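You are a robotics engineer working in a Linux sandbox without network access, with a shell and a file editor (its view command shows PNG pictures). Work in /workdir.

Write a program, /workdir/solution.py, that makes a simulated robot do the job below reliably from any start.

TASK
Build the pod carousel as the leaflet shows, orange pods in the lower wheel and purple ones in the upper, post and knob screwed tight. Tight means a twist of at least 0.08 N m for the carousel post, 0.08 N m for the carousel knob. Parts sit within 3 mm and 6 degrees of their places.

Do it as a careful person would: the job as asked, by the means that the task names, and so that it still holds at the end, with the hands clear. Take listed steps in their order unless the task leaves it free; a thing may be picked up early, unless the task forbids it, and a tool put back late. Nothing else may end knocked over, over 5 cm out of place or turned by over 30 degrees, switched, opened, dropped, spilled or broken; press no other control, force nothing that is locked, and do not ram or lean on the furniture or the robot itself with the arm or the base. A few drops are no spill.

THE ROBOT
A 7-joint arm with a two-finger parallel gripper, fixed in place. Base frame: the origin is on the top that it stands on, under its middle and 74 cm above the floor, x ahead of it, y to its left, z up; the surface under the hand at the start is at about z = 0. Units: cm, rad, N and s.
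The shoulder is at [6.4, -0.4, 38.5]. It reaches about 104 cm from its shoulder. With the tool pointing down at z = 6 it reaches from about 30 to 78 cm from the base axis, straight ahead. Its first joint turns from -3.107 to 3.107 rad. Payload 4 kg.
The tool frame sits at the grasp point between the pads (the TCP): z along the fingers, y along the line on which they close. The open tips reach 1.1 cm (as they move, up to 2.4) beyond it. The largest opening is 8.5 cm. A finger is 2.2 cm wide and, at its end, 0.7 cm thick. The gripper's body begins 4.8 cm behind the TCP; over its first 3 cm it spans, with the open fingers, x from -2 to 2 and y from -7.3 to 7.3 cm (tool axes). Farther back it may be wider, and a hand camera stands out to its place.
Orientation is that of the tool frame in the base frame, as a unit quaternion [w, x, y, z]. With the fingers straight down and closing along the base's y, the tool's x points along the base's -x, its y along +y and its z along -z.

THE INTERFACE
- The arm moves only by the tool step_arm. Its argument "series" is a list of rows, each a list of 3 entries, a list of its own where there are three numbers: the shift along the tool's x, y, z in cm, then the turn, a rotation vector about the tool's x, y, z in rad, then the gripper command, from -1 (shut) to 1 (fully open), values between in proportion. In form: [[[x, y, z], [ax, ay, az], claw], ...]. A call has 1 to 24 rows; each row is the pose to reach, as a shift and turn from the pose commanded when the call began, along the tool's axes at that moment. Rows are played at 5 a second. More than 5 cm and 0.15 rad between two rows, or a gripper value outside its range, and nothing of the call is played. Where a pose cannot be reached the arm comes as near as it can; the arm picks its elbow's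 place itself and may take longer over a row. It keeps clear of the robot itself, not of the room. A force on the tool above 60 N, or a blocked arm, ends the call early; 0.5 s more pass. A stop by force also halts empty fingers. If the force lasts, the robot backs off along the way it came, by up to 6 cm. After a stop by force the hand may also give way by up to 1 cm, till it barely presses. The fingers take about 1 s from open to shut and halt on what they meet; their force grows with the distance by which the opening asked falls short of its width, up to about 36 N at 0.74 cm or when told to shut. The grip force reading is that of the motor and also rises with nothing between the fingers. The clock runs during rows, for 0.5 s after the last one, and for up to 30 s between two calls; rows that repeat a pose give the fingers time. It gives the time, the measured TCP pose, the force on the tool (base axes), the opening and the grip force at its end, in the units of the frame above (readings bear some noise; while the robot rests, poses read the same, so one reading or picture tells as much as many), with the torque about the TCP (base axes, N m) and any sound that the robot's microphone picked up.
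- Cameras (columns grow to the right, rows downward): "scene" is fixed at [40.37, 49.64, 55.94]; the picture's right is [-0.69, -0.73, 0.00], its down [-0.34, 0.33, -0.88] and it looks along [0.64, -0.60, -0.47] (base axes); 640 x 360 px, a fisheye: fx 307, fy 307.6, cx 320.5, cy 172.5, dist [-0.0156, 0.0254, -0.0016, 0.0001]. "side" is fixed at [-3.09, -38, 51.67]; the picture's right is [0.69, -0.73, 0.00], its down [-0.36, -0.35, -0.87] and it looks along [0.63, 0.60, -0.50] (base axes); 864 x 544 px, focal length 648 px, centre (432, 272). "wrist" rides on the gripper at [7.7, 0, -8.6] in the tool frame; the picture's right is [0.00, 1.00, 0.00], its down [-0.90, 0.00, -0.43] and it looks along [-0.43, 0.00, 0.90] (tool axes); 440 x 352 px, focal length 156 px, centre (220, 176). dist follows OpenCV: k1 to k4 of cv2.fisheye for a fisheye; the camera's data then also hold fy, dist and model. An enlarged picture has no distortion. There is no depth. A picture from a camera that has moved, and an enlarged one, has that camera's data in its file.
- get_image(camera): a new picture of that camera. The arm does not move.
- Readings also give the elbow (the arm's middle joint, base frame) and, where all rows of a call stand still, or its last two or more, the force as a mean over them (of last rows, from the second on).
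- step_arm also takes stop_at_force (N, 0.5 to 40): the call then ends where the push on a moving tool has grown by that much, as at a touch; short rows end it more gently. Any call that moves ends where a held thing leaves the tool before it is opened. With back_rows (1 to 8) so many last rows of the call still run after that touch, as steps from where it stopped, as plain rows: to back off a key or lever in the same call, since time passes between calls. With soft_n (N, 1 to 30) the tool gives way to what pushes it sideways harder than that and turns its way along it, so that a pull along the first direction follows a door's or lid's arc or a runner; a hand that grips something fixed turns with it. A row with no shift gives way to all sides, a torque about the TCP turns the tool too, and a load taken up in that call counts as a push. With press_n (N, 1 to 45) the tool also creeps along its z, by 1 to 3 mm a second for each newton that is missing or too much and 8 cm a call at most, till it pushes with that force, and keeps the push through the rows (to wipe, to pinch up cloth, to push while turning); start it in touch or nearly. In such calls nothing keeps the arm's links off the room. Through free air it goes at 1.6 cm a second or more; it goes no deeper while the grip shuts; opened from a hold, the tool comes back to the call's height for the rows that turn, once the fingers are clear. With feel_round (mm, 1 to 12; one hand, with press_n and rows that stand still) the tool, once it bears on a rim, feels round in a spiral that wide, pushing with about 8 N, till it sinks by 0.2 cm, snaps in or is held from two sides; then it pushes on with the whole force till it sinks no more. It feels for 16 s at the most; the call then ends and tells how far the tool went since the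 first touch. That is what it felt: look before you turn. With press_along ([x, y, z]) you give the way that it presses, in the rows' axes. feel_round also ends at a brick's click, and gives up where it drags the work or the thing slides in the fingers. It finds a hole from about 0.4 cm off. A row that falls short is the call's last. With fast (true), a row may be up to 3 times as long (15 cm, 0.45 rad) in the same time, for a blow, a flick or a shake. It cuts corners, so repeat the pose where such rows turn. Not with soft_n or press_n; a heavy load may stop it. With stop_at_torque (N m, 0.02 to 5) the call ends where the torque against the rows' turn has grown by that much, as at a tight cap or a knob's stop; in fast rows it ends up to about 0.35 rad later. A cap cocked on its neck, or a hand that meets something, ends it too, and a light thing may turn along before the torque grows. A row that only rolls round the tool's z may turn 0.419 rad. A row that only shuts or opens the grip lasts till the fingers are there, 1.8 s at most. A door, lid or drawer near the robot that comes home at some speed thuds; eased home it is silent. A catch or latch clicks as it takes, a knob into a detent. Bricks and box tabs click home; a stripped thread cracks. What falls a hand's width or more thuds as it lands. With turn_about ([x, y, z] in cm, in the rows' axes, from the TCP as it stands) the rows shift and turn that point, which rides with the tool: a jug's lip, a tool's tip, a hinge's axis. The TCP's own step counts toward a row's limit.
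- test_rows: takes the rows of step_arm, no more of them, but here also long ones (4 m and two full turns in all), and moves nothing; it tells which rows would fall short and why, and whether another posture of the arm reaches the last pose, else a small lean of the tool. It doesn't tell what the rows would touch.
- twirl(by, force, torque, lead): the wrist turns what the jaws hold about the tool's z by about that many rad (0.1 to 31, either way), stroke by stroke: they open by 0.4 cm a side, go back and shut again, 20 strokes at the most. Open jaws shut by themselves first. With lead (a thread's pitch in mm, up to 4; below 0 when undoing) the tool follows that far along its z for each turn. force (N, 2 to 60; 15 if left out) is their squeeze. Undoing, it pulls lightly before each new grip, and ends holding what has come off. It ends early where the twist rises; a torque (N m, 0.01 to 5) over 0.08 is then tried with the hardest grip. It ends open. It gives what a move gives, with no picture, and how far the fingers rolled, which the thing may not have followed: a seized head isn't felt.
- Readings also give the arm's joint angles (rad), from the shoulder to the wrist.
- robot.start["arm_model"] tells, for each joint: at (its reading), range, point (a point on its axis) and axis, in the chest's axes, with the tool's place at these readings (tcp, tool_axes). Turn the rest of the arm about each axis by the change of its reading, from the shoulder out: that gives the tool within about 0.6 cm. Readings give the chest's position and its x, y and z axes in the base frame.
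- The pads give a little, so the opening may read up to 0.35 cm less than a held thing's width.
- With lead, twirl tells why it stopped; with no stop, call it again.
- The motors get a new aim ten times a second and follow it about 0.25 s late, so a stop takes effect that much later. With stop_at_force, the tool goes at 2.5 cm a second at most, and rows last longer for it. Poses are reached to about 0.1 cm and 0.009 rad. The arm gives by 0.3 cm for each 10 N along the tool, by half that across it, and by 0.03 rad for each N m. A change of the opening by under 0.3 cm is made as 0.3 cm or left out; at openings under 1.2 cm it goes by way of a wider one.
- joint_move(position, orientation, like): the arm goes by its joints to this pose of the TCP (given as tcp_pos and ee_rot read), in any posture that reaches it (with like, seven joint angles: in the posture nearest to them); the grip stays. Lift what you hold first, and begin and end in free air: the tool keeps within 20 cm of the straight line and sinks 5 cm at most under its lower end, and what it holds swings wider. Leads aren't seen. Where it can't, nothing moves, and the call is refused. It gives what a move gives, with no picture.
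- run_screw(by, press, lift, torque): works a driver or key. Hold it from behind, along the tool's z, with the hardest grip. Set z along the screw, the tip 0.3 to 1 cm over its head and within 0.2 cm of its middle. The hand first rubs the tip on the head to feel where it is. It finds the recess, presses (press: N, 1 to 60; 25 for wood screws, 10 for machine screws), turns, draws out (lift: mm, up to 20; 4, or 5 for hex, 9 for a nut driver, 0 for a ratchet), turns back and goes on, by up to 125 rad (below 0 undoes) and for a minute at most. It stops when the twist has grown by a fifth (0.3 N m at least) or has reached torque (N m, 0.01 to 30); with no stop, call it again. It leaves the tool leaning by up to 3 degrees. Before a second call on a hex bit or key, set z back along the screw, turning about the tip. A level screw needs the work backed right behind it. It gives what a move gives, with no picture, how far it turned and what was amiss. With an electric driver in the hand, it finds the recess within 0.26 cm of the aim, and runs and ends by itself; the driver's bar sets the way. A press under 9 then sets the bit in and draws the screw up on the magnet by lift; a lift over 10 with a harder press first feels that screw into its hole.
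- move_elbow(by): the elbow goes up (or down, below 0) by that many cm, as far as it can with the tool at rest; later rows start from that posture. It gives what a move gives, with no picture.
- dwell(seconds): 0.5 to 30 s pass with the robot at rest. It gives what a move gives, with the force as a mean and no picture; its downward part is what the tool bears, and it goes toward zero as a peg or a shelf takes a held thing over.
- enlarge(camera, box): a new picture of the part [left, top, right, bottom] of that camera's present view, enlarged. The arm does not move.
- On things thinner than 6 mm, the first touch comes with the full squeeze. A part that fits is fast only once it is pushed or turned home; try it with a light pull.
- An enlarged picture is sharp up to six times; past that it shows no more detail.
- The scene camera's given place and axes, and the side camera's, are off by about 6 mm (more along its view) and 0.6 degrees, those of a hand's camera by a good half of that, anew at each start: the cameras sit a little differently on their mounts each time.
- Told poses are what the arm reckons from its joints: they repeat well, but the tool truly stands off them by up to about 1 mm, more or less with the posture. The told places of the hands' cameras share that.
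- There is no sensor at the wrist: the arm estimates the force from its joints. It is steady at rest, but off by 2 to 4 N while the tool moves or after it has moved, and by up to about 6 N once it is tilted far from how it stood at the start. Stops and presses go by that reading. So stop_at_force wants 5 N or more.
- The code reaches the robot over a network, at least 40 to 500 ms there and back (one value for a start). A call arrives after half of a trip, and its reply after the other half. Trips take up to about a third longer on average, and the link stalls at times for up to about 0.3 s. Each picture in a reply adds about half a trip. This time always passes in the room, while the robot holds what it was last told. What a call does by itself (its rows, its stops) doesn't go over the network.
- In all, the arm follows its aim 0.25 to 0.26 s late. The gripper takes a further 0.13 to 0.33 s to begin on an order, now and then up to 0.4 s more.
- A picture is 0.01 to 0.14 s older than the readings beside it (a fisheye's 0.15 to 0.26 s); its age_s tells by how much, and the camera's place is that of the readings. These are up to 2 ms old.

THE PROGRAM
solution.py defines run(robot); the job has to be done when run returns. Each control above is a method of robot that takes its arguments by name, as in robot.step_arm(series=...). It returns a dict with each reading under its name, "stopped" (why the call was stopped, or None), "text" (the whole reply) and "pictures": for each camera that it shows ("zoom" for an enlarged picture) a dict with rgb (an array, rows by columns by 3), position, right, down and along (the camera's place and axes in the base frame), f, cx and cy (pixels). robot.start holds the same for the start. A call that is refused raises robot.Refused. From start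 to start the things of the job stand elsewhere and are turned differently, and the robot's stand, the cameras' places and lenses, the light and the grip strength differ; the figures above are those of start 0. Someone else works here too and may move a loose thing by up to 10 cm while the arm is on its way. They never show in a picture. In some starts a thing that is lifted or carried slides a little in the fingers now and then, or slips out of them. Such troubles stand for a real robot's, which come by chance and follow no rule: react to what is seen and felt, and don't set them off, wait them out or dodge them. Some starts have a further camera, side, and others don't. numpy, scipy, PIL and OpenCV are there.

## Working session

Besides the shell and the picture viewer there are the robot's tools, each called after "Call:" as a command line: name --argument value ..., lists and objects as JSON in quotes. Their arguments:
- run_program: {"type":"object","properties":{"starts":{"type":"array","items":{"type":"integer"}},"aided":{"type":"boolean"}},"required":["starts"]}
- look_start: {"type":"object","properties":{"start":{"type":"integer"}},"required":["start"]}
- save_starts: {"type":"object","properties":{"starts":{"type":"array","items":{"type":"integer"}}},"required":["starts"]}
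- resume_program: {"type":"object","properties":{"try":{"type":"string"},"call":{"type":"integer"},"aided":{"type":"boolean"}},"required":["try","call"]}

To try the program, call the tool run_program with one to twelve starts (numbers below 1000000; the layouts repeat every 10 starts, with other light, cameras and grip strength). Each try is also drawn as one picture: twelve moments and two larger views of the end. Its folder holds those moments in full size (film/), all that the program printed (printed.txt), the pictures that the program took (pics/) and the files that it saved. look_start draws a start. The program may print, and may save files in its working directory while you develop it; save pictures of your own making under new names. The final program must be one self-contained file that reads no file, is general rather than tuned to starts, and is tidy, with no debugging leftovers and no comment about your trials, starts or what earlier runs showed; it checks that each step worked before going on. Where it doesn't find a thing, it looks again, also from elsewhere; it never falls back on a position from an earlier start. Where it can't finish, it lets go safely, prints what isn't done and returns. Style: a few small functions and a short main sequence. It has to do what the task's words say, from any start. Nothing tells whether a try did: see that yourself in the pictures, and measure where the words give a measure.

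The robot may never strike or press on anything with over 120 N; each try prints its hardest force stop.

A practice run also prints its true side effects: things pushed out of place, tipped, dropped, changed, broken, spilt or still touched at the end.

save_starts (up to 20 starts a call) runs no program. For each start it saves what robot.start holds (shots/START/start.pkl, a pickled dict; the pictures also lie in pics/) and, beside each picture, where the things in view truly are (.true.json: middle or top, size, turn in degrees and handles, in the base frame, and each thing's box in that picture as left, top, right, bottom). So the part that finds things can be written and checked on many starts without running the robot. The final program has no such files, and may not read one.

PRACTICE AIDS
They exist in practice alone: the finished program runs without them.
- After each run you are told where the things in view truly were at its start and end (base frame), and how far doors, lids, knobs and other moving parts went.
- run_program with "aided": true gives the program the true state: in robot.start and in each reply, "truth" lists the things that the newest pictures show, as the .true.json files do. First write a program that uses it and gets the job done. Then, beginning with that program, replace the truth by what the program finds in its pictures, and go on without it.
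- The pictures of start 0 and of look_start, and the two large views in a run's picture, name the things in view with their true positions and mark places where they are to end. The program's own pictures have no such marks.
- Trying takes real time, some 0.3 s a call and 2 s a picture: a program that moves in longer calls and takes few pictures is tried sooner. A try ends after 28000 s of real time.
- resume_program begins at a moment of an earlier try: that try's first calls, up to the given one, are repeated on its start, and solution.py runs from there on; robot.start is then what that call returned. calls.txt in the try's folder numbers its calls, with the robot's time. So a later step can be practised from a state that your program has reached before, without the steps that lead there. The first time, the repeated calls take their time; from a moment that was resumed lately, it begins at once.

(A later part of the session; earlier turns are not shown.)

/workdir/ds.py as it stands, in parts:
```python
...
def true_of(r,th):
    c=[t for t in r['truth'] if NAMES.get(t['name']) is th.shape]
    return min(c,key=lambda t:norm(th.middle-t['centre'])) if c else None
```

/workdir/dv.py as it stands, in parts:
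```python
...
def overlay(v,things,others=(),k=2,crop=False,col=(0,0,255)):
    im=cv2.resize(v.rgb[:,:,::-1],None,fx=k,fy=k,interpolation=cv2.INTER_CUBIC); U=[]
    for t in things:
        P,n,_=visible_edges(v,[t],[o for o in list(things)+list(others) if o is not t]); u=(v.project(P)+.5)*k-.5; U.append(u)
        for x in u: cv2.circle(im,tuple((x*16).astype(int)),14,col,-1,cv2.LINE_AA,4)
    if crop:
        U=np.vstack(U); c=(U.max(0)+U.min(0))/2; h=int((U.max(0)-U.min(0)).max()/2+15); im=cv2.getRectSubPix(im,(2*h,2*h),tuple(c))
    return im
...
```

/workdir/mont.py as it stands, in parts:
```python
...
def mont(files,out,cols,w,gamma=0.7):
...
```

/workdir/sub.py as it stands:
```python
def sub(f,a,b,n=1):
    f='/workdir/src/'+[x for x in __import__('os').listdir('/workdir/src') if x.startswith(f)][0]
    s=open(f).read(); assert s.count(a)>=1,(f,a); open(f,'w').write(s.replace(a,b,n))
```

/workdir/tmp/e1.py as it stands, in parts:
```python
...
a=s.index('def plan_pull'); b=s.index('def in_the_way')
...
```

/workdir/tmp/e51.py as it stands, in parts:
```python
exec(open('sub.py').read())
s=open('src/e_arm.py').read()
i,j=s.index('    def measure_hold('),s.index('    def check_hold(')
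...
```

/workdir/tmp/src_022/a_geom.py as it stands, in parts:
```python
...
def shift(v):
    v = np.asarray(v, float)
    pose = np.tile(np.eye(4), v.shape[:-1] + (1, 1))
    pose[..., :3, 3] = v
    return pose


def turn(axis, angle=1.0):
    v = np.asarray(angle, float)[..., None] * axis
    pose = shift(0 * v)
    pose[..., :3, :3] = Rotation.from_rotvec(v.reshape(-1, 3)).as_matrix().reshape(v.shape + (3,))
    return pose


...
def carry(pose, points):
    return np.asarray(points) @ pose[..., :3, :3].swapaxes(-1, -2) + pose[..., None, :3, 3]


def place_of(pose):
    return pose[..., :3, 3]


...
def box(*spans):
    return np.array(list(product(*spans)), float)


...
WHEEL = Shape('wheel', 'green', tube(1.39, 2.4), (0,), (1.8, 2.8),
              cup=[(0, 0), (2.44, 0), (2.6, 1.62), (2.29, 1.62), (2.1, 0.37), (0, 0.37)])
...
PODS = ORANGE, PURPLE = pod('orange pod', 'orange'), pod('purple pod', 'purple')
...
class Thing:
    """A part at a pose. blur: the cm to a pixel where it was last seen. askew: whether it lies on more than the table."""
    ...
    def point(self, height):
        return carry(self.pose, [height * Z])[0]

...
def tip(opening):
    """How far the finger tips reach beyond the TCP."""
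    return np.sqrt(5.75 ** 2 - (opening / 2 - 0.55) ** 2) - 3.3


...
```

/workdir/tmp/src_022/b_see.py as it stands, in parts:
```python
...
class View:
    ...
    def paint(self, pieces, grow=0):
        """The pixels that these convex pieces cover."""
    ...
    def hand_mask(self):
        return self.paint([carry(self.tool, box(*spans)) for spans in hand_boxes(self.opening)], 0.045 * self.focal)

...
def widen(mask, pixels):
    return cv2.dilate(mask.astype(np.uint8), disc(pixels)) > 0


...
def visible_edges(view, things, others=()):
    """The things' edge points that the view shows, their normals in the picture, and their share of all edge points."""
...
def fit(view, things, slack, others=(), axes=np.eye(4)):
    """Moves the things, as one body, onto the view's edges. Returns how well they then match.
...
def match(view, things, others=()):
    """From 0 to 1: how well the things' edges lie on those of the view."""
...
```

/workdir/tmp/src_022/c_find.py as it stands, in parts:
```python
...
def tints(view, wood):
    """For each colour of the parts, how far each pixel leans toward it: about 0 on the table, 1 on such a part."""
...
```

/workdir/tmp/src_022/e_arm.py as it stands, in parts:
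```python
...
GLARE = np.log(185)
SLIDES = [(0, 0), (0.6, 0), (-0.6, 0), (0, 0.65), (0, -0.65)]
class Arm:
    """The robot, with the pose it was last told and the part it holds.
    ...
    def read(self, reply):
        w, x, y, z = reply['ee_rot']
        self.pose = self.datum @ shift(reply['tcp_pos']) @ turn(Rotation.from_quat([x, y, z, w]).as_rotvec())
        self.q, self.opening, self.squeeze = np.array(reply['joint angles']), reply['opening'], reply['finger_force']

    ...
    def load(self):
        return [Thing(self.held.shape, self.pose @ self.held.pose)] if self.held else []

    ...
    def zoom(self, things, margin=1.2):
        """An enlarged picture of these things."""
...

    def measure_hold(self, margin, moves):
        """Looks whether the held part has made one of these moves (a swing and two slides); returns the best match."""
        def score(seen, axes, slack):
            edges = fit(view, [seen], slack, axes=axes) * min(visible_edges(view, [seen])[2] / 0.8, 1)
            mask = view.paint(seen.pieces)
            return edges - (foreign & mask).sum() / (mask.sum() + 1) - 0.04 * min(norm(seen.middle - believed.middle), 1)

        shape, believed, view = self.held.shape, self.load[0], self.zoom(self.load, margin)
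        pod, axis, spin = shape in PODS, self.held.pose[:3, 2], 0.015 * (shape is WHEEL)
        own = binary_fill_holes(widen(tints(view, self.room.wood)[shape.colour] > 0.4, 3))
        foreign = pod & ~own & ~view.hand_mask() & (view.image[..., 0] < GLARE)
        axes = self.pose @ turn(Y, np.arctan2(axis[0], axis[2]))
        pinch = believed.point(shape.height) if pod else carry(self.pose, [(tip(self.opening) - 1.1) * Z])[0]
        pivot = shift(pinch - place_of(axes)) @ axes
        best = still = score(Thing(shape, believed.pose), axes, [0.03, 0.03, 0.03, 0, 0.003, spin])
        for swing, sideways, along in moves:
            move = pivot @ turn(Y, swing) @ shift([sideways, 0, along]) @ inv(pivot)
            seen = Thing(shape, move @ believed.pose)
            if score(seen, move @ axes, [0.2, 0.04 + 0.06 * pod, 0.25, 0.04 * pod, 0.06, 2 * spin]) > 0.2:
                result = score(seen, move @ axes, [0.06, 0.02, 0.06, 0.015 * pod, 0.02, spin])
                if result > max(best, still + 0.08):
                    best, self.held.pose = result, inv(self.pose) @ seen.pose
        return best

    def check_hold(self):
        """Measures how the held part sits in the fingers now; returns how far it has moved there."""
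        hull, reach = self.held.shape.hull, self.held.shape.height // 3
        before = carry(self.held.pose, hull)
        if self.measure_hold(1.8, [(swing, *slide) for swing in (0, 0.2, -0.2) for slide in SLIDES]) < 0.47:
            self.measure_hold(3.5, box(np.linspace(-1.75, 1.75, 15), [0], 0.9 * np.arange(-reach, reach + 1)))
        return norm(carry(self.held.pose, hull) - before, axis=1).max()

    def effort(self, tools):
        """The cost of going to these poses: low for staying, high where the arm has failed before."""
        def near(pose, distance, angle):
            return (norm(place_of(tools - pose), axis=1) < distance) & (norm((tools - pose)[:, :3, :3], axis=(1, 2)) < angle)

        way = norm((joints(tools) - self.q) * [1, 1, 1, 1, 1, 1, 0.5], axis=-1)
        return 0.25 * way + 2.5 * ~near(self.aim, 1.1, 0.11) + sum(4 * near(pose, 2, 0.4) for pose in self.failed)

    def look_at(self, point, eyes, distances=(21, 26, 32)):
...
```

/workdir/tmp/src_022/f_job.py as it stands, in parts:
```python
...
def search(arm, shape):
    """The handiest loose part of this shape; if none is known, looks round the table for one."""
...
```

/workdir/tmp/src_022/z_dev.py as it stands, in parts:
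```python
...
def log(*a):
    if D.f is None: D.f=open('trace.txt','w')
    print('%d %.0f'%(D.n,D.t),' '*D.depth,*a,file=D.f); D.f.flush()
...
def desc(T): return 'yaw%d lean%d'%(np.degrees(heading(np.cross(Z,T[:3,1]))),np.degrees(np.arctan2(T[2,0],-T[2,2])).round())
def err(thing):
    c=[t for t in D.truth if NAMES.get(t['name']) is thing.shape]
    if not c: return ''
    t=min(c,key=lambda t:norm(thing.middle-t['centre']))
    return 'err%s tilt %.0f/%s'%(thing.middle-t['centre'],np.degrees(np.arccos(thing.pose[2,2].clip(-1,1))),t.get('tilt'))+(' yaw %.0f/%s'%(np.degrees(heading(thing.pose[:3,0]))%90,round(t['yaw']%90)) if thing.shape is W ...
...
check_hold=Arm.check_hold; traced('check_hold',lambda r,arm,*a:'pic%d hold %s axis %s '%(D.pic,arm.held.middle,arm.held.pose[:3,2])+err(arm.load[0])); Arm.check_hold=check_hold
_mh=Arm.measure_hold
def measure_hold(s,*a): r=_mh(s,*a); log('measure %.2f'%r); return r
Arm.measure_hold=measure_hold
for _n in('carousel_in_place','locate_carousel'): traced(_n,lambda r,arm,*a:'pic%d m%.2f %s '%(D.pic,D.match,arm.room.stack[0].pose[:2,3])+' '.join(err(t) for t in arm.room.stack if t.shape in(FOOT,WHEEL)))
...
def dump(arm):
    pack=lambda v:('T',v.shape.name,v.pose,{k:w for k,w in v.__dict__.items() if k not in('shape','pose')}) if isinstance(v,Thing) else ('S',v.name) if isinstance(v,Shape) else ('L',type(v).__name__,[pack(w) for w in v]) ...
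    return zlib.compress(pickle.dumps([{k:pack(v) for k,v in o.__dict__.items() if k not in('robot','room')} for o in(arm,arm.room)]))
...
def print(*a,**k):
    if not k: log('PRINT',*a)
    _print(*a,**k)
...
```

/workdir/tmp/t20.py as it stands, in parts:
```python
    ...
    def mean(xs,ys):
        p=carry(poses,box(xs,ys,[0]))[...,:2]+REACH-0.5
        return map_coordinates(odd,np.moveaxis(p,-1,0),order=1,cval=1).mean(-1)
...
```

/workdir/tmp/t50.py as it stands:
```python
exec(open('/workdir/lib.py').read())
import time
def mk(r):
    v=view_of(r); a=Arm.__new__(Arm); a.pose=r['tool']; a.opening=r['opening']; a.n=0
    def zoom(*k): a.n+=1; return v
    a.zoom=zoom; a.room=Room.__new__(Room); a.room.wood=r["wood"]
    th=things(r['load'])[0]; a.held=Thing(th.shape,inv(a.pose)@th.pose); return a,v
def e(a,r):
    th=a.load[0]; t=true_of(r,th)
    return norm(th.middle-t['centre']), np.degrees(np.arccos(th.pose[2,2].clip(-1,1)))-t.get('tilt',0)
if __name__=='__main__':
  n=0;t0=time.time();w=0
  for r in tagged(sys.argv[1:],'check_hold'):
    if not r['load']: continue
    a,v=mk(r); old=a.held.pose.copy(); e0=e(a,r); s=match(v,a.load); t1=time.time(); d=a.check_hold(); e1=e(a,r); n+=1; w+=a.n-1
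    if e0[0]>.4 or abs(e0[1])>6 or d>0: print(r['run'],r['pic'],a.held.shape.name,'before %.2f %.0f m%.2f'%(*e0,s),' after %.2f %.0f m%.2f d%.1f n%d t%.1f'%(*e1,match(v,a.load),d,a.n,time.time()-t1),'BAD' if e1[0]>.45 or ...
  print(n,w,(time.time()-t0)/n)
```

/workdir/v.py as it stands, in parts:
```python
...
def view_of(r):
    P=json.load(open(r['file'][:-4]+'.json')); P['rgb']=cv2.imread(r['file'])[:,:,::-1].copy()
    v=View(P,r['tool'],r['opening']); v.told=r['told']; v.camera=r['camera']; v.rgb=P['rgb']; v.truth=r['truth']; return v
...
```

```bash
cd /workdir && python - <<'E'
import re,glob,collections,numpy as np
S=collections.defaultdict(list)
for d in sorted(glob.glob('runs/022*')):
    name=None; ms=[]
    for l in open(d+'/trace.txt'):
        m=re.search(r' take <(\w+)',l)
        if m: name=m[1]
        m=re.search(r'measure ([-\d.]+)',l)
        if m: ms.append(float(m[1]))
        m=re.search(r'= check_hold ([\d.]+) (pic\d+).*?(err.*)',l)
        if m:
            if '120' not in d or float(m[1])>5: S[name].append(ms[0])
            if float(m[1])>0 and ('120' not in d or float(m[1])>5): print(d[-3:],name,ms,m[1],m[2],re.sub(' +',' ',m[3]))
            ms=[]
for k,v in S.items(): print(k,len(v),np.percentile(v,[0,5,25,50,100]).round(2),(np.array(v)<.47).mean().round(2))
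E
```

```text
111 orange [0.74] 0.75 pic53 err[-0.02 0.38 0.32] tilt 7/0
111 sleeve [0.37, 0.39] 0.26 pic94 err[ 0.03 0.22 -0.01] tilt 1/180
112 orange [0.73] 0.36 pic51 err[-0.12 0.16 0.19] tilt 4/0
112 sleeve [0.51] 0.33 pic74 err[ 0.06 -0.02 -0.05] tilt 1/0
112 sleeve [0.51] 0.18 pic82 err[ 0.05 -0.09 -0.08] tilt 0/1
112 knob [0.61] 0.31 pic125 err[ 0.11 -0.11 -0.06] tilt 2/1
113 wheel [0.39, 0.39] 2.39 pic77 err[ 0.03 -0.02 -0.13] tilt 19/20 yaw 64/61
115 orange [0.79] 0.56 pic57 err[0.23 0.05 0.25] tilt 6/0
115 knob [0.68] 0.26 pic126 err[ 0.04 0.15 -0.18] tilt 76/77
117 wheel [0.41, 0.41] 0.54 pic46 err[ 0.05 -0.05 0. ] tilt 1/1 yaw 27/27
117 sleeve [0.61] 0.34 pic75 err[-0.05 -0.21 -0.14] tilt 0/0
117 wheel [0.39, 0.4] 1.92 pic81 err[ 0.08 0.02 -0.06] tilt 16/16 yaw 32/30
117 purple [0.45, 0.48] 1.24 pic110 err[ 0.15 -0.45 -0.39] tilt 8/0
118 purple [0.58] 0.61 pic105 err[-0.04 -0.06 -0.01] tilt 6/5
119 post [0.44, 0.43] 0.62 pic26 err[0.15 0.02 0.2 ] tilt 90/92
119 knob [0.54] 0.57 pic115 err[ 0.3 0.4 -0.23] tilt 78/77
120 post [0.28, 0.4] 14.01 pic29 err[ 0.06 3.28 -1.38] tilt 162/94
121 bearing [0.73] 0.79 pic37 err[ 0.03 0. -0.22] tilt 5/4
121 orange [0.73] 0.80 pic50 err[-0.07 -0.14 0.2 ] tilt 8/4
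121 wheel [0.46, 0.43] 1.30 pic91 err[ 0. -0. -0.1] tilt 11/11 yaw 1/0
122 knob [0.47] 0.35 pic115 err[ 0.02 0.15 -0.12] tilt 75/77
122 knob [0.61] 0.35 pic118 err[ 0.12 0.16 -0.14] tilt 2/1
post 50 [0.28 0.33 0.42 0.48 0.58] 0.42
bearing 12 [0.66 0.68 0.71 0.73 0.76] 0.0
wheel 36 [0.33 0.36 0.4  0.42 0.5 ] 0.78
orange 64 [0.43 0.55 0.61 0.66 0.84] 0.02
sleeve 18 [0.29 0.35 0.42 0.5  0.61] 0.33
purple 68 [0.45 0.51 0.54 0.57 0.83] 0.01
knob 38 [0.41 0.47 0.54 0.57 0.69] 0.05
```

```bash
cd /workdir && export OMP_NUM_THREADS=1 && cat > tmp/t60.py <<'E'
exec(open('/workdir/tmp/t50.py').read().split("if __name__")[0])
ims=[]
for run,p in [('111',53),('112',51),('115',57),('117',110),('119',115),('121',50),('121',37),('119',26)]:
    R=load('022_start'+run); r=R[p]; a,v=mk(r); before=a.load; e0=e(a,r); s0=match(v,before); d=a.check_hold(); e1=e(a,r)
    print(run,p,a.held.shape.name,'before %.2f %.0f m%.2f'%(*e0,s0),'after %.2f %.0f m%.2f d%.2f'%(*e1,match(v,a.load),d),desc(r['tool']))
    ims+= [overlay(v,before,k=2),overlay(v,a.load,k=2)]
mont(ims,'/workdir/tmp/a.png',4,480)
E
python tmp/t60.py
```

```text
111 53 orange pod before 0.15 0 m0.43 after 0.50 7 m0.76 d0.75 [55.5  7.6 12.1] yaw120 lean40
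112 51 orange pod before 0.21 0 m0.18 after 0.28 4 m0.74 d0.36 [55.4 28.2 12. ] yaw-75 lean50
115 57 orange pod before 0.07 0 m0.59 after 0.34 6 m0.80 d0.56 [ 15.9 -57.2  12.2] yaw45 lean30
117 110 purple pod before 0.62 8 m0.47 after 0.62 8 m0.47 d0.00 [57.  13.7 18.9] yaw119 lean-40
119 115 knob before 0.13 1 m0.34 after 0.55 1 m0.56 d0.57 [ 43.8 -27.   18. ] yaw-122 lean-30
121 50 orange pod before 0.16 -4 m0.31 after 0.25 4 m0.75 d0.80 [57.4 11.4 12. ] yaw134 lean50
121 37 bearing before 0.41 -4 m0.47 after 0.23 1 m0.75 d0.79 [51.4 12.5 19.3] yaw-89 lean30
119 26 post before 0.25 -2 m0.41 after 0.25 -2 m0.41 d0.00 [ 60.1 -25.7  12. ] yaw-112 lean-30
```

View /workdir/tmp/a.png

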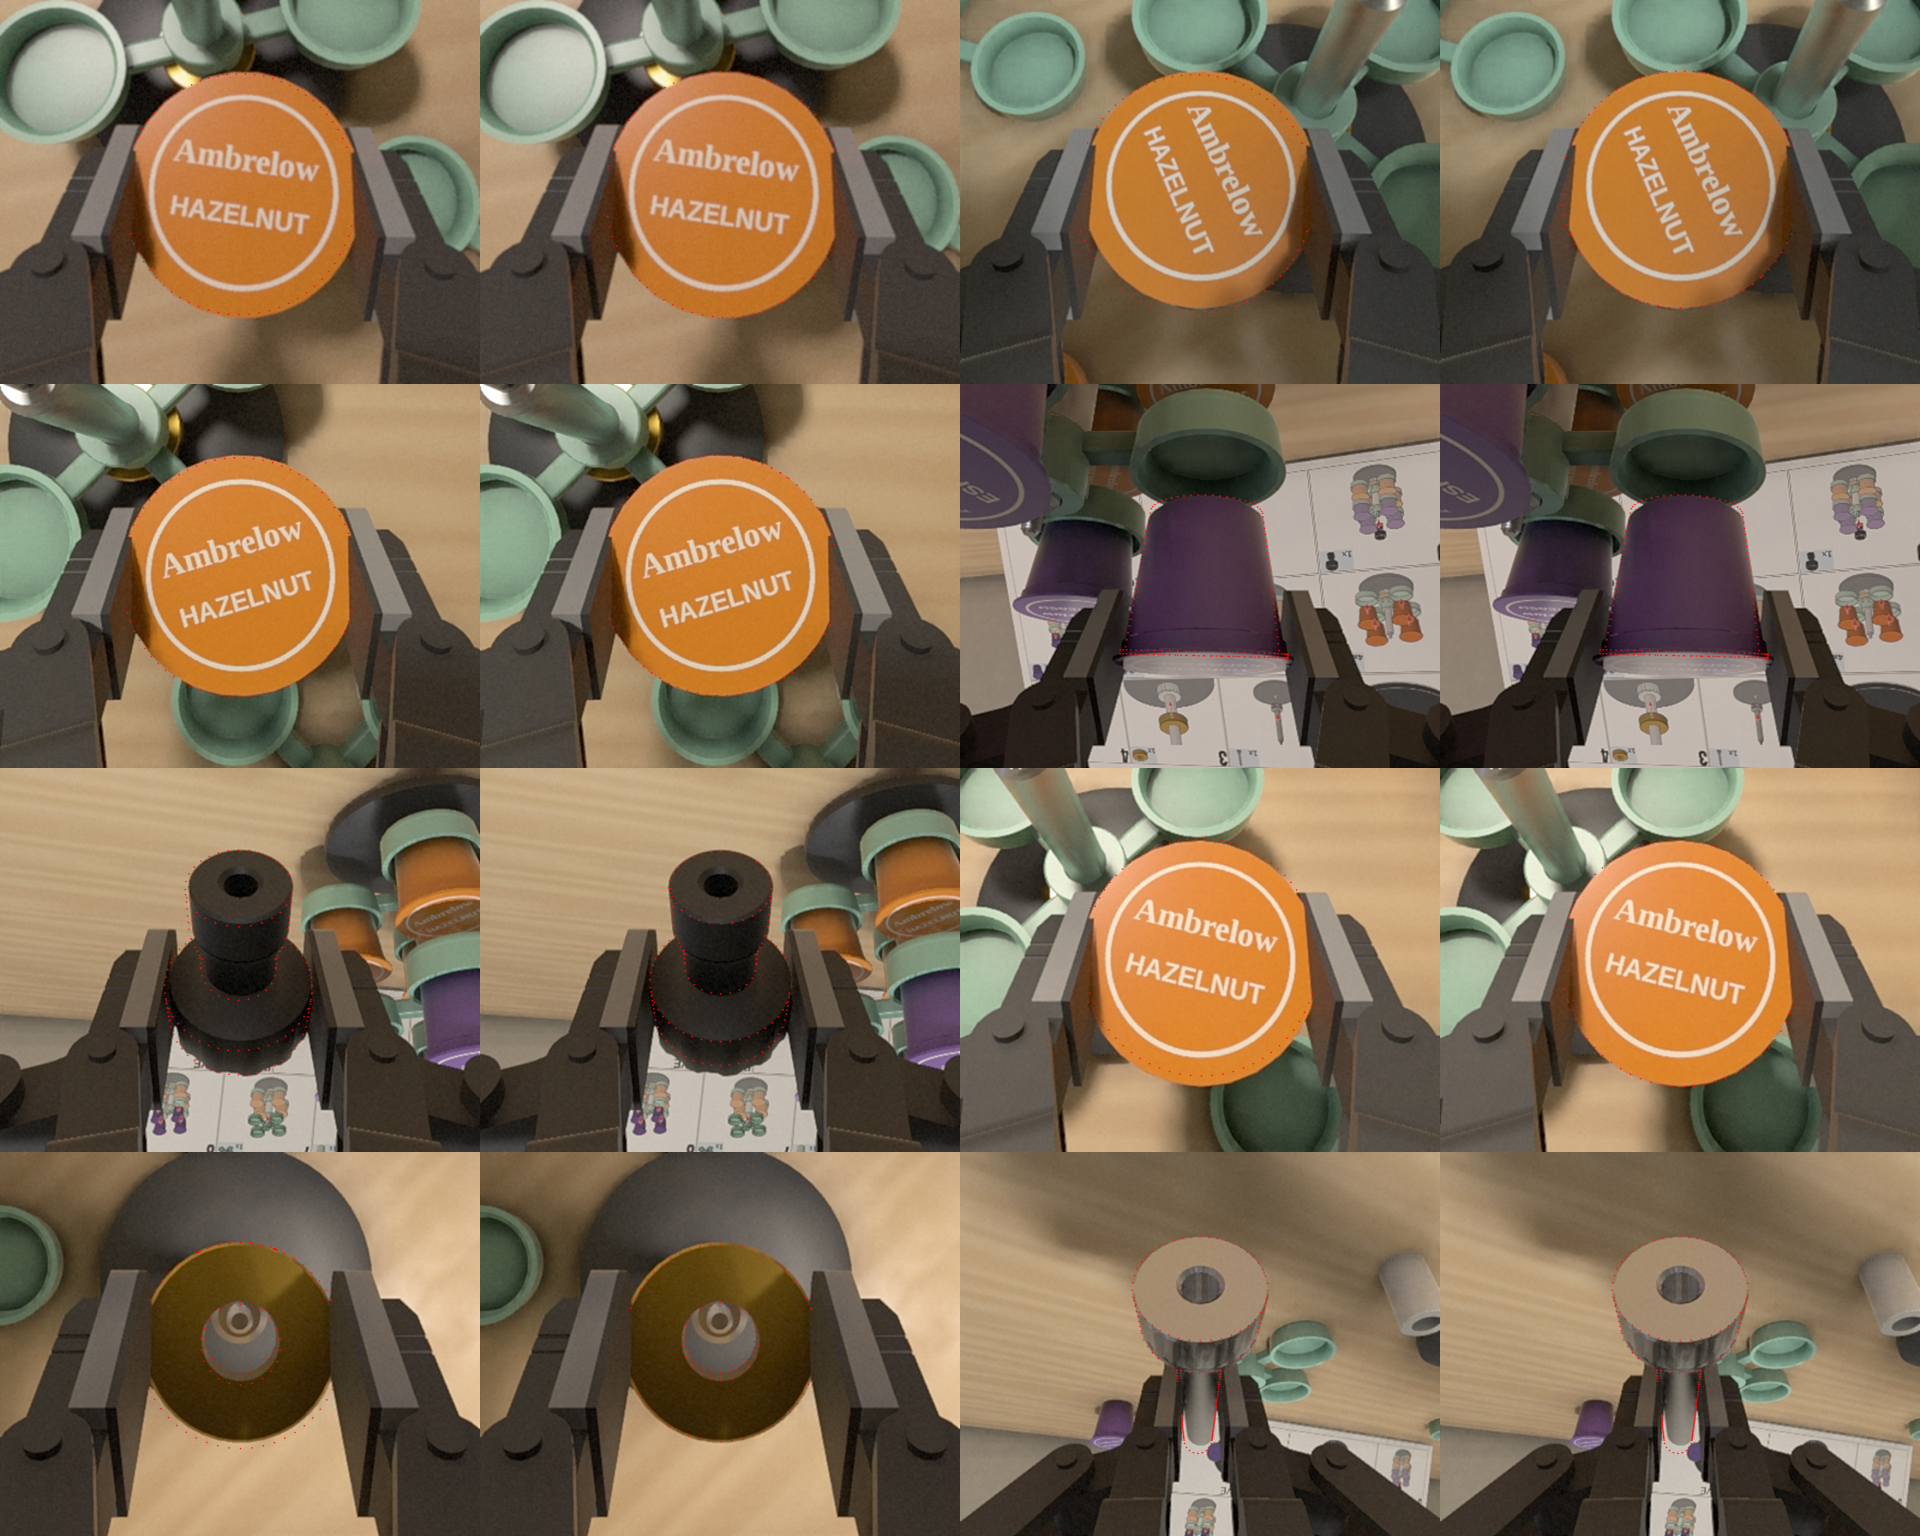

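```bash
cd /workdir && export OMP_NUM_THREADS=1 && cat > tmp/e4.py <<'E'
exec(open('sub.py').read())
s=open('src/e_arm.py').read()
a=s.index('    def measure_hold'); b=s.index('    def effort')
new='''    def measure_hold(self, margin, moves):
        """Looks whether the held part has made one of these moves (a swing and two slides); returns the best match.

        The farther a pose is from the one believed, the better it has to match.
        """
        def score(seen, axes, slack):
            edges = fit(view, [seen], slack, axes=axes) * min(visible_edges(view, [seen])[2] / 0.8, 1)
            mask, swung = view.paint(seen.pieces), norm(seen.pose[:3, 2] - believed.pose[:3, 2])
            doubt = 0.04 * min(norm(seen.middle - believed.middle), 1) + np.interp(swung, [0, 0.1, 0.4, 0.8], [0, 0.04, 0.05, 0.1])
            return edges - (foreign & mask).sum() / (mask.sum() + 1) - doubt

        shape, believed, view = self.held.shape, self.load[0], self.zoom(self.load, margin)
        pod, axis, spin = shape in PODS, self.held.pose[:3, 2], 0.015 * (shape is WHEEL)
        own = binary_fill_holes(widen(tints(view, self.room.wood)[shape.colour] > 0.4, 3))
        foreign = pod & ~own & ~view.hand_mask() & (view.image[..., 0] < GLARE)
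        axes = self.pose @ turn(Y, np.arctan2(axis[0], axis[2]))
        pinch = believed.point(shape.height) if pod else carry(self.pose, [(tip(self.opening) - 1.1) * Z])[0]
        pivot = shift(pinch - place_of(axes)) @ axes
        still, shifted = Thing(shape, believed.pose), Thing(shape, believed.pose)
        options = [(score(still, axes, [0.03, 0.03, 0.03, 0, 0.003, spin]) + 0.08, believed),
                   (score(shifted, axes, [0.1, 0.07, 0.1, 0, 0.003, spin]) + 0.02, shifted)]
        for swing, sideways, along in moves:
            move = pivot @ turn(Y, swing) @ shift([sideways, 0, along]) @ inv(pivot)
            seen = Thing(shape, move @ believed.pose)
            if score(seen, move @ axes, [0.2, 0.04 + 0.06 * pod, 0.25, 0.04 * pod, 0.06, 2 * spin]) > 0.15:
                options.append((score(seen, move @ axes, [0.06, 0.02, 0.06, 0.015 * pod, 0.02, spin]), seen))
        best, seen = max(options, key=lambda option: option[0])
        self.held.pose = inv(self.pose) @ seen.pose
        self.options = options
        return best

    def check_hold(self):
        """Measures how the held part sits in the fingers now; returns how far it has moved there."""
        hull, reach = self.held.shape.hull, self.held.shape.height // 3
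        before = carry(self.held.pose, hull)
        if self.measure_hold(1.8, [(swing, *slide) for swing in (0, 0.2, -0.2) for slide in SLIDES]) < 0.5:
            self.measure_hold(3.5, box(np.linspace(-1.75, 1.75, 15), [0], 0.9 * np.arange(-reach, reach + 1)))
        return norm(carry(self.held.pose, hull) - before, axis=1).max()

'''
open('src/e_arm.py','w').write(s[:a]+new+s[b:])
E
python tmp/e4.py; cat > tmp/t61.py <<'E'
"""all first pictures of check_hold: options with their true errors -> pickle"""
exec(open('/workdir/tmp/t50.py').read().split("if __name__")[0])
out=[]
for run in sys.argv[2:]:
  for d in sorted(glob.glob(f'/workdir/runs/{run}*')):
    name=d.split('/')[-1]; R=load(name); ms=0; pics=[]
    for l in open(d+'/trace.txt'):
        if re.search(r'measure [-\d.]+',l): ms+=1
        m=re.search(r'= check_hold .*?pic(\d+)',l)
        if m: pics.append((int(m[1])-max(ms-1,0),int(m[1]))); ms=0
    for p,p2 in pics:
        if p not in R or not R[p]['load'] or (name=='022_start120' and p>28): continue
        r=R[p]; a,v=mk(r); v2=view_of(R[p2]); views=[v,v2]; a.zoom=lambda *k:views.pop(0); e0=e(a,r); b=a.load[0]; rec=[]
        mh=a.measure_hold
        def mh2(*k):
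            x=mh(*k); t=true_of(r,b)
            rec.append([(s,th.pose,norm(th.middle-t['centre']),np.degrees(np.arccos(th.pose[2,2].clip(-1,1)))-t.get('tilt',0)) for s,th in a.options]); return x
        a.measure_hold=mh2; dd=a.check_hold(); e1=e(a,r); out.append((name,p,b.shape.name,b.pose,e0,e1,rec))
        if e0[0]>.35 or abs(e0[1])>5 or dd>0.01: print(name[9:],p,b.shape.name,'before %.2f %.0f'%e0,'after %.2f %.0f d%.2f'%(*e1,dd),[np.round([o[0][0],o[1][0],max([x[0] for x in o[2:]] or [0])],2).tolist() for o in rec],'BAD' if e1[0]>.35 or abs(e1[1])>5 else '',flush=True)
pickle.dump(out,open(f'/workdir/tmp/holds_{sys.argv[1]}.pkl','wb')); print(len(out))
E
(python tmp/t61.py a 022 > tmp/ha.txt 2>&1 &) ; timeout 570 python tmp/t61.py b 019 020 > tmp/hb.txt 2>&1; cat tmp/ha.txt tmp/hb.txt
```

```text
111 26 post before 0.26 0 after 0.27 0 d0.31 [[0.47, 0.44, 0.42], [0.39, 0.41, 0.38]] 
111 28 post before 0.21 -1 after 0.37 -1 d0.34 [[0.46, 0.43, 0.42], [0.45, 0.45, 0.43]] BAD
111 53 orange pod before 0.15 0 after 0.30 1 d0.30 [[0.68, 0.73, 0.71]] 
111 91 sleeve before 0.17 -180 after 0.22 -180 d0.22 [[0.36, 0.35, 0.34], [0.33, 0.35, 0.33]] BAD
111 93 sleeve before 0.21 -180 after 0.22 -180 d0.24 [[0.33, 0.38, 0.37], [0.46, 0.4, 0.39]] BAD
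112 51 orange pod before 0.21 0 after 0.16 1 d0.20 [[0.65, 0.72, 0.71]] 
112 74 sleeve before 0.26 0 after 0.06 0 d0.30 [[0.47, 0.52, 0.51]] 
112 82 sleeve before 0.17 -1 after 0.15 -1 d0.19 [[0.49, 0.53, 0.51]] 
112 125 knob before 0.05 -1 after 0.22 -1 d0.29 [[0.58, 0.59, 0.59]] 
113 76 wheel before 0.22 -20 after 0.14 -1 d2.39 [[0.22, 0.17, 0.35], [0.47, 0.41, 0.39]] 
115 126 knob before 0.09 1 after 0.25 -0 d0.27 [[0.66, 0.61, 0.67]] 
116 191 knob before 0.24 -1 after 0.11 -1 d0.29 [[0.59, 0.59, 0.57]] 
101 26 post before 3.12 -0 after 0.16 -0 d3.25 [[0.26, 0.22, 0.19], [0.26, 0.22, 0.32]] 
101 67 orange pod before 0.29 -5 after 0.12 0 d0.57 [[0.36, 0.29, 0.52]] 
102 30 post before 0.19 -7 after 0.05 0 d1.03 [[0.31, 0.27, 0.42], [0.55, 0.49, 0.45]] 
102 116 purple pod before 0.13 -3 after 0.17 -2 d0.19 [[0.68, 0.8, 0.79]] 
102 137 purple pod before 0.10 -7 after 0.17 -6 d0.25 [[0.56, 0.77, 0.75]] BAD
102 140 purple pod before 0.14 -6 after 0.14 -6 d0.00 [[0.82, 0.76, 0.77]] BAD
102 164 knob before 0.10 -2 after 0.21 1 d0.43 [[0.45, 0.48, 0.54]] 
103 71 orange pod before 0.15 -0 after 0.11 -0 d0.19 [[0.6, 0.64, 0.64]] 
103 103 orange pod before 0.14 0 after 0.19 0 d0.21 [[0.52, 0.67, 0.64]] 
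104 76 sleeve before 0.12 0 after 0.14 0 d0.26 [[0.57, 0.6, 0.58]] 
104 108 knob before 0.23 0 after 0.16 2 d0.38 [[0.54, 0.56, 0.56]] 
105 26 post before 0.62 11 after 0.05 -0 d1.92 [[0.24, 0.18, 0.34], [0.48, 0.42, 0.4]] 
105 50 bearing before 0.10 -21 after 0.19 -1 d0.77 [[0.47, 0.42, 0.6]] 
105 79 orange pod before 0.19 -0 after 0.17 0 d0.28 [[0.6, 0.61, 0.57]] 
105 82 orange pod before 0.24 -3 after 0.18 0 d0.40 [[0.43, 0.38, 0.62]] 
105 107 orange pod before 2.51 -52 after 2.29 -30 d2.85 [[0.04, 0.0, 0.26], [0.43, 0.36, 0.39]] BAD
106 74 orange pod before 0.12 -0 after 0.23 -1 d0.29 [[0.56, 0.56, 0.58]] 
106 77 orange pod before 3.24 -88 after 0.12 0 d7.01 [[0.0, 0.0, 0.32], [0.48, 0.42, 0.51]] 
106 80 orange pod before 2.33 -80 after 2.26 -57 d2.93 [[0.3, 0.23, 0.34], [0.52, 0.46, 0.43]] BAD
107 78 wheel before 0.21 -14 after 0.07 -2 d1.48 [[0.3, 0.23, 0.34], [0.47, 0.41, 0.39]] 
107 116 knob before 0.11 -1 after 0.07 0 d0.21 [[0.56, 0.57, 0.57]] 
108 71 sleeve before 0.21 0 after 0.11 1 d0.31 [[0.59, 0.59, 0.57]] 
109 65 orange pod before 0.27 -6 after 0.11 -0 d0.55 [[0.26, 0.28, 0.49], [0.62, 0.56, 0.54]] 
109 112 knob before 0.11 4 after 0.11 4 d0.14 [[0.42, 0.46, 0.41], [0.52, 0.46, 0.43]] 
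109 141 knob before 0.17 0 after 0.12 0 d0.28 [[0.42, 0.55, 0.53]] 
166
```

```bash
cd /workdir && export OMP_NUM_THREADS=1 && sleep 200; cat tmp/ha.txt | tail -n +13; cat > tmp/e5.py <<'E'
exec(open('sub.py').read())
s=open('src/e_arm.py').read()
a=s.index('    def measure_hold'); b=s.index('    def effort')
new='''    def possible_holds(self, margin, moves):
        """Looks at the held part; returns poses that it may have, with their scores.

        It may sit as believed, or have made one of the moves (a swing and two slides), which has to match better.
        """
        def score(seen, axes, slack):
            edges = fit(view, [seen], slack, axes=axes) * min(visible_edges(view, [seen])[2] / 0.8, 1)
            mask, swung = view.paint(seen.pieces), norm(seen.pose[:3, 2] - believed.pose[:3, 2])
            doubt = 0.04 * min(norm(seen.middle - believed.middle), 1) + np.interp(swung, [0, 0.1, 0.4, 0.8], doubts)
            return edges - (foreign & mask).sum() / (mask.sum() + 1) - doubt

        shape, believed, view = self.held.shape, self.load[0], self.zoom(self.load, margin)
        pod, axis, spin = shape in PODS, self.held.pose[:3, 2], 0.015 * (shape is WHEEL)
        own = binary_fill_holes(widen(tints(view, self.room.wood)[shape.colour] > 0.4, 3))
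        foreign = pod & ~own & ~view.hand_mask() & (view.image[..., 0] < GLARE)
        doubts = (0, 0.04, 0.04, 0.04) if pod else (0, 0.03, 0.03, 0.12)
        axes = self.pose @ turn(Y, np.arctan2(axis[0], axis[2]))
        pinch = believed.point(shape.height) if pod else carry(self.pose, [(tip(self.opening) - 1.1) * Z])[0]
        pivot = shift(pinch - place_of(axes)) @ axes
        still, shifted = Thing(shape, believed.pose), Thing(shape, believed.pose)
        options = [(score(still, axes, [0.03, 0.03, 0.03, 0, 0.003, spin]) + 0.08, believed),
                   (score(shifted, axes, [0.1, 0.07, 0.1, 0, 0.003, spin]) + 0.01, shifted)]
        for swing, sideways, along in moves:
            move = pivot @ turn(Y, swing) @ shift([sideways, 0, along]) @ inv(pivot)
            seen = Thing(shape, move @ believed.pose)
            if score(seen, move @ axes, [0.2, 0.04 + 0.06 * pod, 0.25, 0.04 * pod, 0.06, 2 * spin]) > 0.15:
                options.append((score(seen, move @ axes, [0.06, 0.02, 0.06, 0.015 * pod, 0.02, spin]), seen))
        return options

    def check_hold(self):
        """Measures how the held part sits in the fingers now; returns how far it has moved there."""
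        believed, reach = self.load[0], self.held.shape.height // 3
        options = self.possible_holds(1.8, [(swing, *slide) for swing in (0, 0.2, -0.2) for slide in SLIDES])
        if max(score for score, _ in options) < 0.5:
            options += self.possible_holds(3.5, box(np.linspace(-1.75, 1.75, 15), [0], 0.9 * np.arange(-reach, reach + 1)))
        seen = max(options, key=lambda option: option[0])[1]
        self.held.pose = inv(self.pose) @ seen.pose
        return norm(carry(seen.pose - believed.pose, seen.shape.hull), axis=1).max()

'''
open('src/e_arm.py','w').write(s[:a]+new+s[b:])
sub('z',"""_mh=Arm.measure_hold
def measure_hold(s,*a): r=_mh(s,*a); log('measure %.2f'%r); return r
Arm.measure_hold=measure_hold""","""_mh=Arm.possible_holds
def possible_holds(s,*a): r=_mh(s,*a); log('measure %.2f %.2f %.2f'%(r[0][0],r[1][0],max([x[0] for x in r[2:]] or [0]))); return r
Arm.possible_holds=possible_holds""")
s=open('tmp/t61.py').read().replace('mh=a.measure_hold','mh=a.possible_holds').replace('in a.options]','in x]').replace('a.measure_hold=mh2','a.possible_holds=mh2')
s=s.replace("        r=R[p];","        if os.environ.get('ONLY') and f'{name[9:]}:{p}' not in os.environ['ONLY'].split(): continue\n        r=R[p];")
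open('tmp/t61.py','w').write(s)
E
pgrep -f t61.py; python tmp/e5.py; ONLY="105:107 106:77 106:80 120:28 101:26 105:26 102:30 107:78 113:76 117:109 119:115 105:50" python tmp/t61.py c 020 022
```

```text
117 45 wheel before 0.15 -1 after 0.08 -1 d0.52 [[0.4, 0.41, 0.41], [0.49, 0.43, 0.41]] 
117 75 sleeve before 0.09 0 after 0.25 0 d0.32 [[0.61, 0.63, 0.61]] 
117 80 wheel before 0.15 -16 after 0.10 -0 d1.92 [[0.3, 0.24, 0.35], [0.48, 0.43, 0.41]] 
117 109 purple pod before 0.20 0 after 0.09 0 d0.30 [[0.44, 0.45, 0.43], [0.52, 0.45, 0.42]] 
118 105 purple pod before 0.31 -5 after 0.07 1 d0.61 [[0.29, 0.36, 0.54]] 
119 25 post before 0.20 2 after 0.28 -2 d0.62 [[0.38, 0.35, 0.42], [0.51, 0.45, 0.43]] 
119 115 knob before 0.13 1 after 0.55 1 d0.57 [[0.53, 0.47, 0.54]] BAD
119 116 knob before 0.52 1 after 0.52 1 d0.00 [[0.62, 0.55, 0.54]] BAD
119 120 knob before 0.36 -1 after 0.36 -1 d0.00 [[0.63, 0.58, 0.57]] BAD
121 37 bearing before 0.41 -4 after 0.10 -4 d0.39 [[0.56, 0.72, 0.7]] 
121 50 orange pod before 0.16 -4 after 0.25 4 d0.80 [[0.54, 0.68, 0.69]] 
121 90 wheel before 0.12 -11 after 0.10 -0 d1.30 [[0.29, 0.27, 0.42], [0.51, 0.47, 0.44]] 
3258
101 26 post before 3.12 -0 after 0.16 -0 d3.25 [[0.26, 0.21, 0.21], [0.26, 0.21, 0.32]] 
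102 30 post before 0.19 -7 after 0.05 0 d1.03 [[0.31, 0.26, 0.43], [0.31, 0.26, 0.43]] 
105 26 post before 0.62 11 after 0.05 -0 d1.92 [[0.24, 0.17, 0.35], [0.24, 0.17, 0.35]] 
105 50 bearing before 0.10 -21 after 0.19 -1 d0.77 [[0.47, 0.41, 0.61]] 
105 107 orange pod before 2.51 -52 after 0.10 -0 d4.98 [[0.04, -0.01, 0.27], [0.04, -0.01, 0.48]] 
106 77 orange pod before 3.24 -88 after 0.08 -0 d6.99 [[0.0, -0.01, 0.32], [0.0, -0.01, 0.56]] 
106 80 orange pod before 2.33 -80 after 0.09 0 d5.83 [[0.3, 0.22, 0.36], [0.3, 0.22, 0.55]] 
107 78 wheel before 0.21 -14 after 0.07 -2 d1.48 [[0.3, 0.22, 0.36], [0.3, 0.22, 0.35]] 
113 76 wheel before 0.22 -20 after 0.14 -1 d2.39 [[0.22, 0.16, 0.36], [0.24, 0.17, 0.34]] 
117 109 purple pod before 0.20 0 after 0.11 0 d0.31 [[0.44, 0.44, 0.43], [0.4, 0.44, 0.41]] 
119 115 knob before 0.13 1 after 0.55 1 d0.57 [[0.53, 0.46, 0.54]] BAD
12
```

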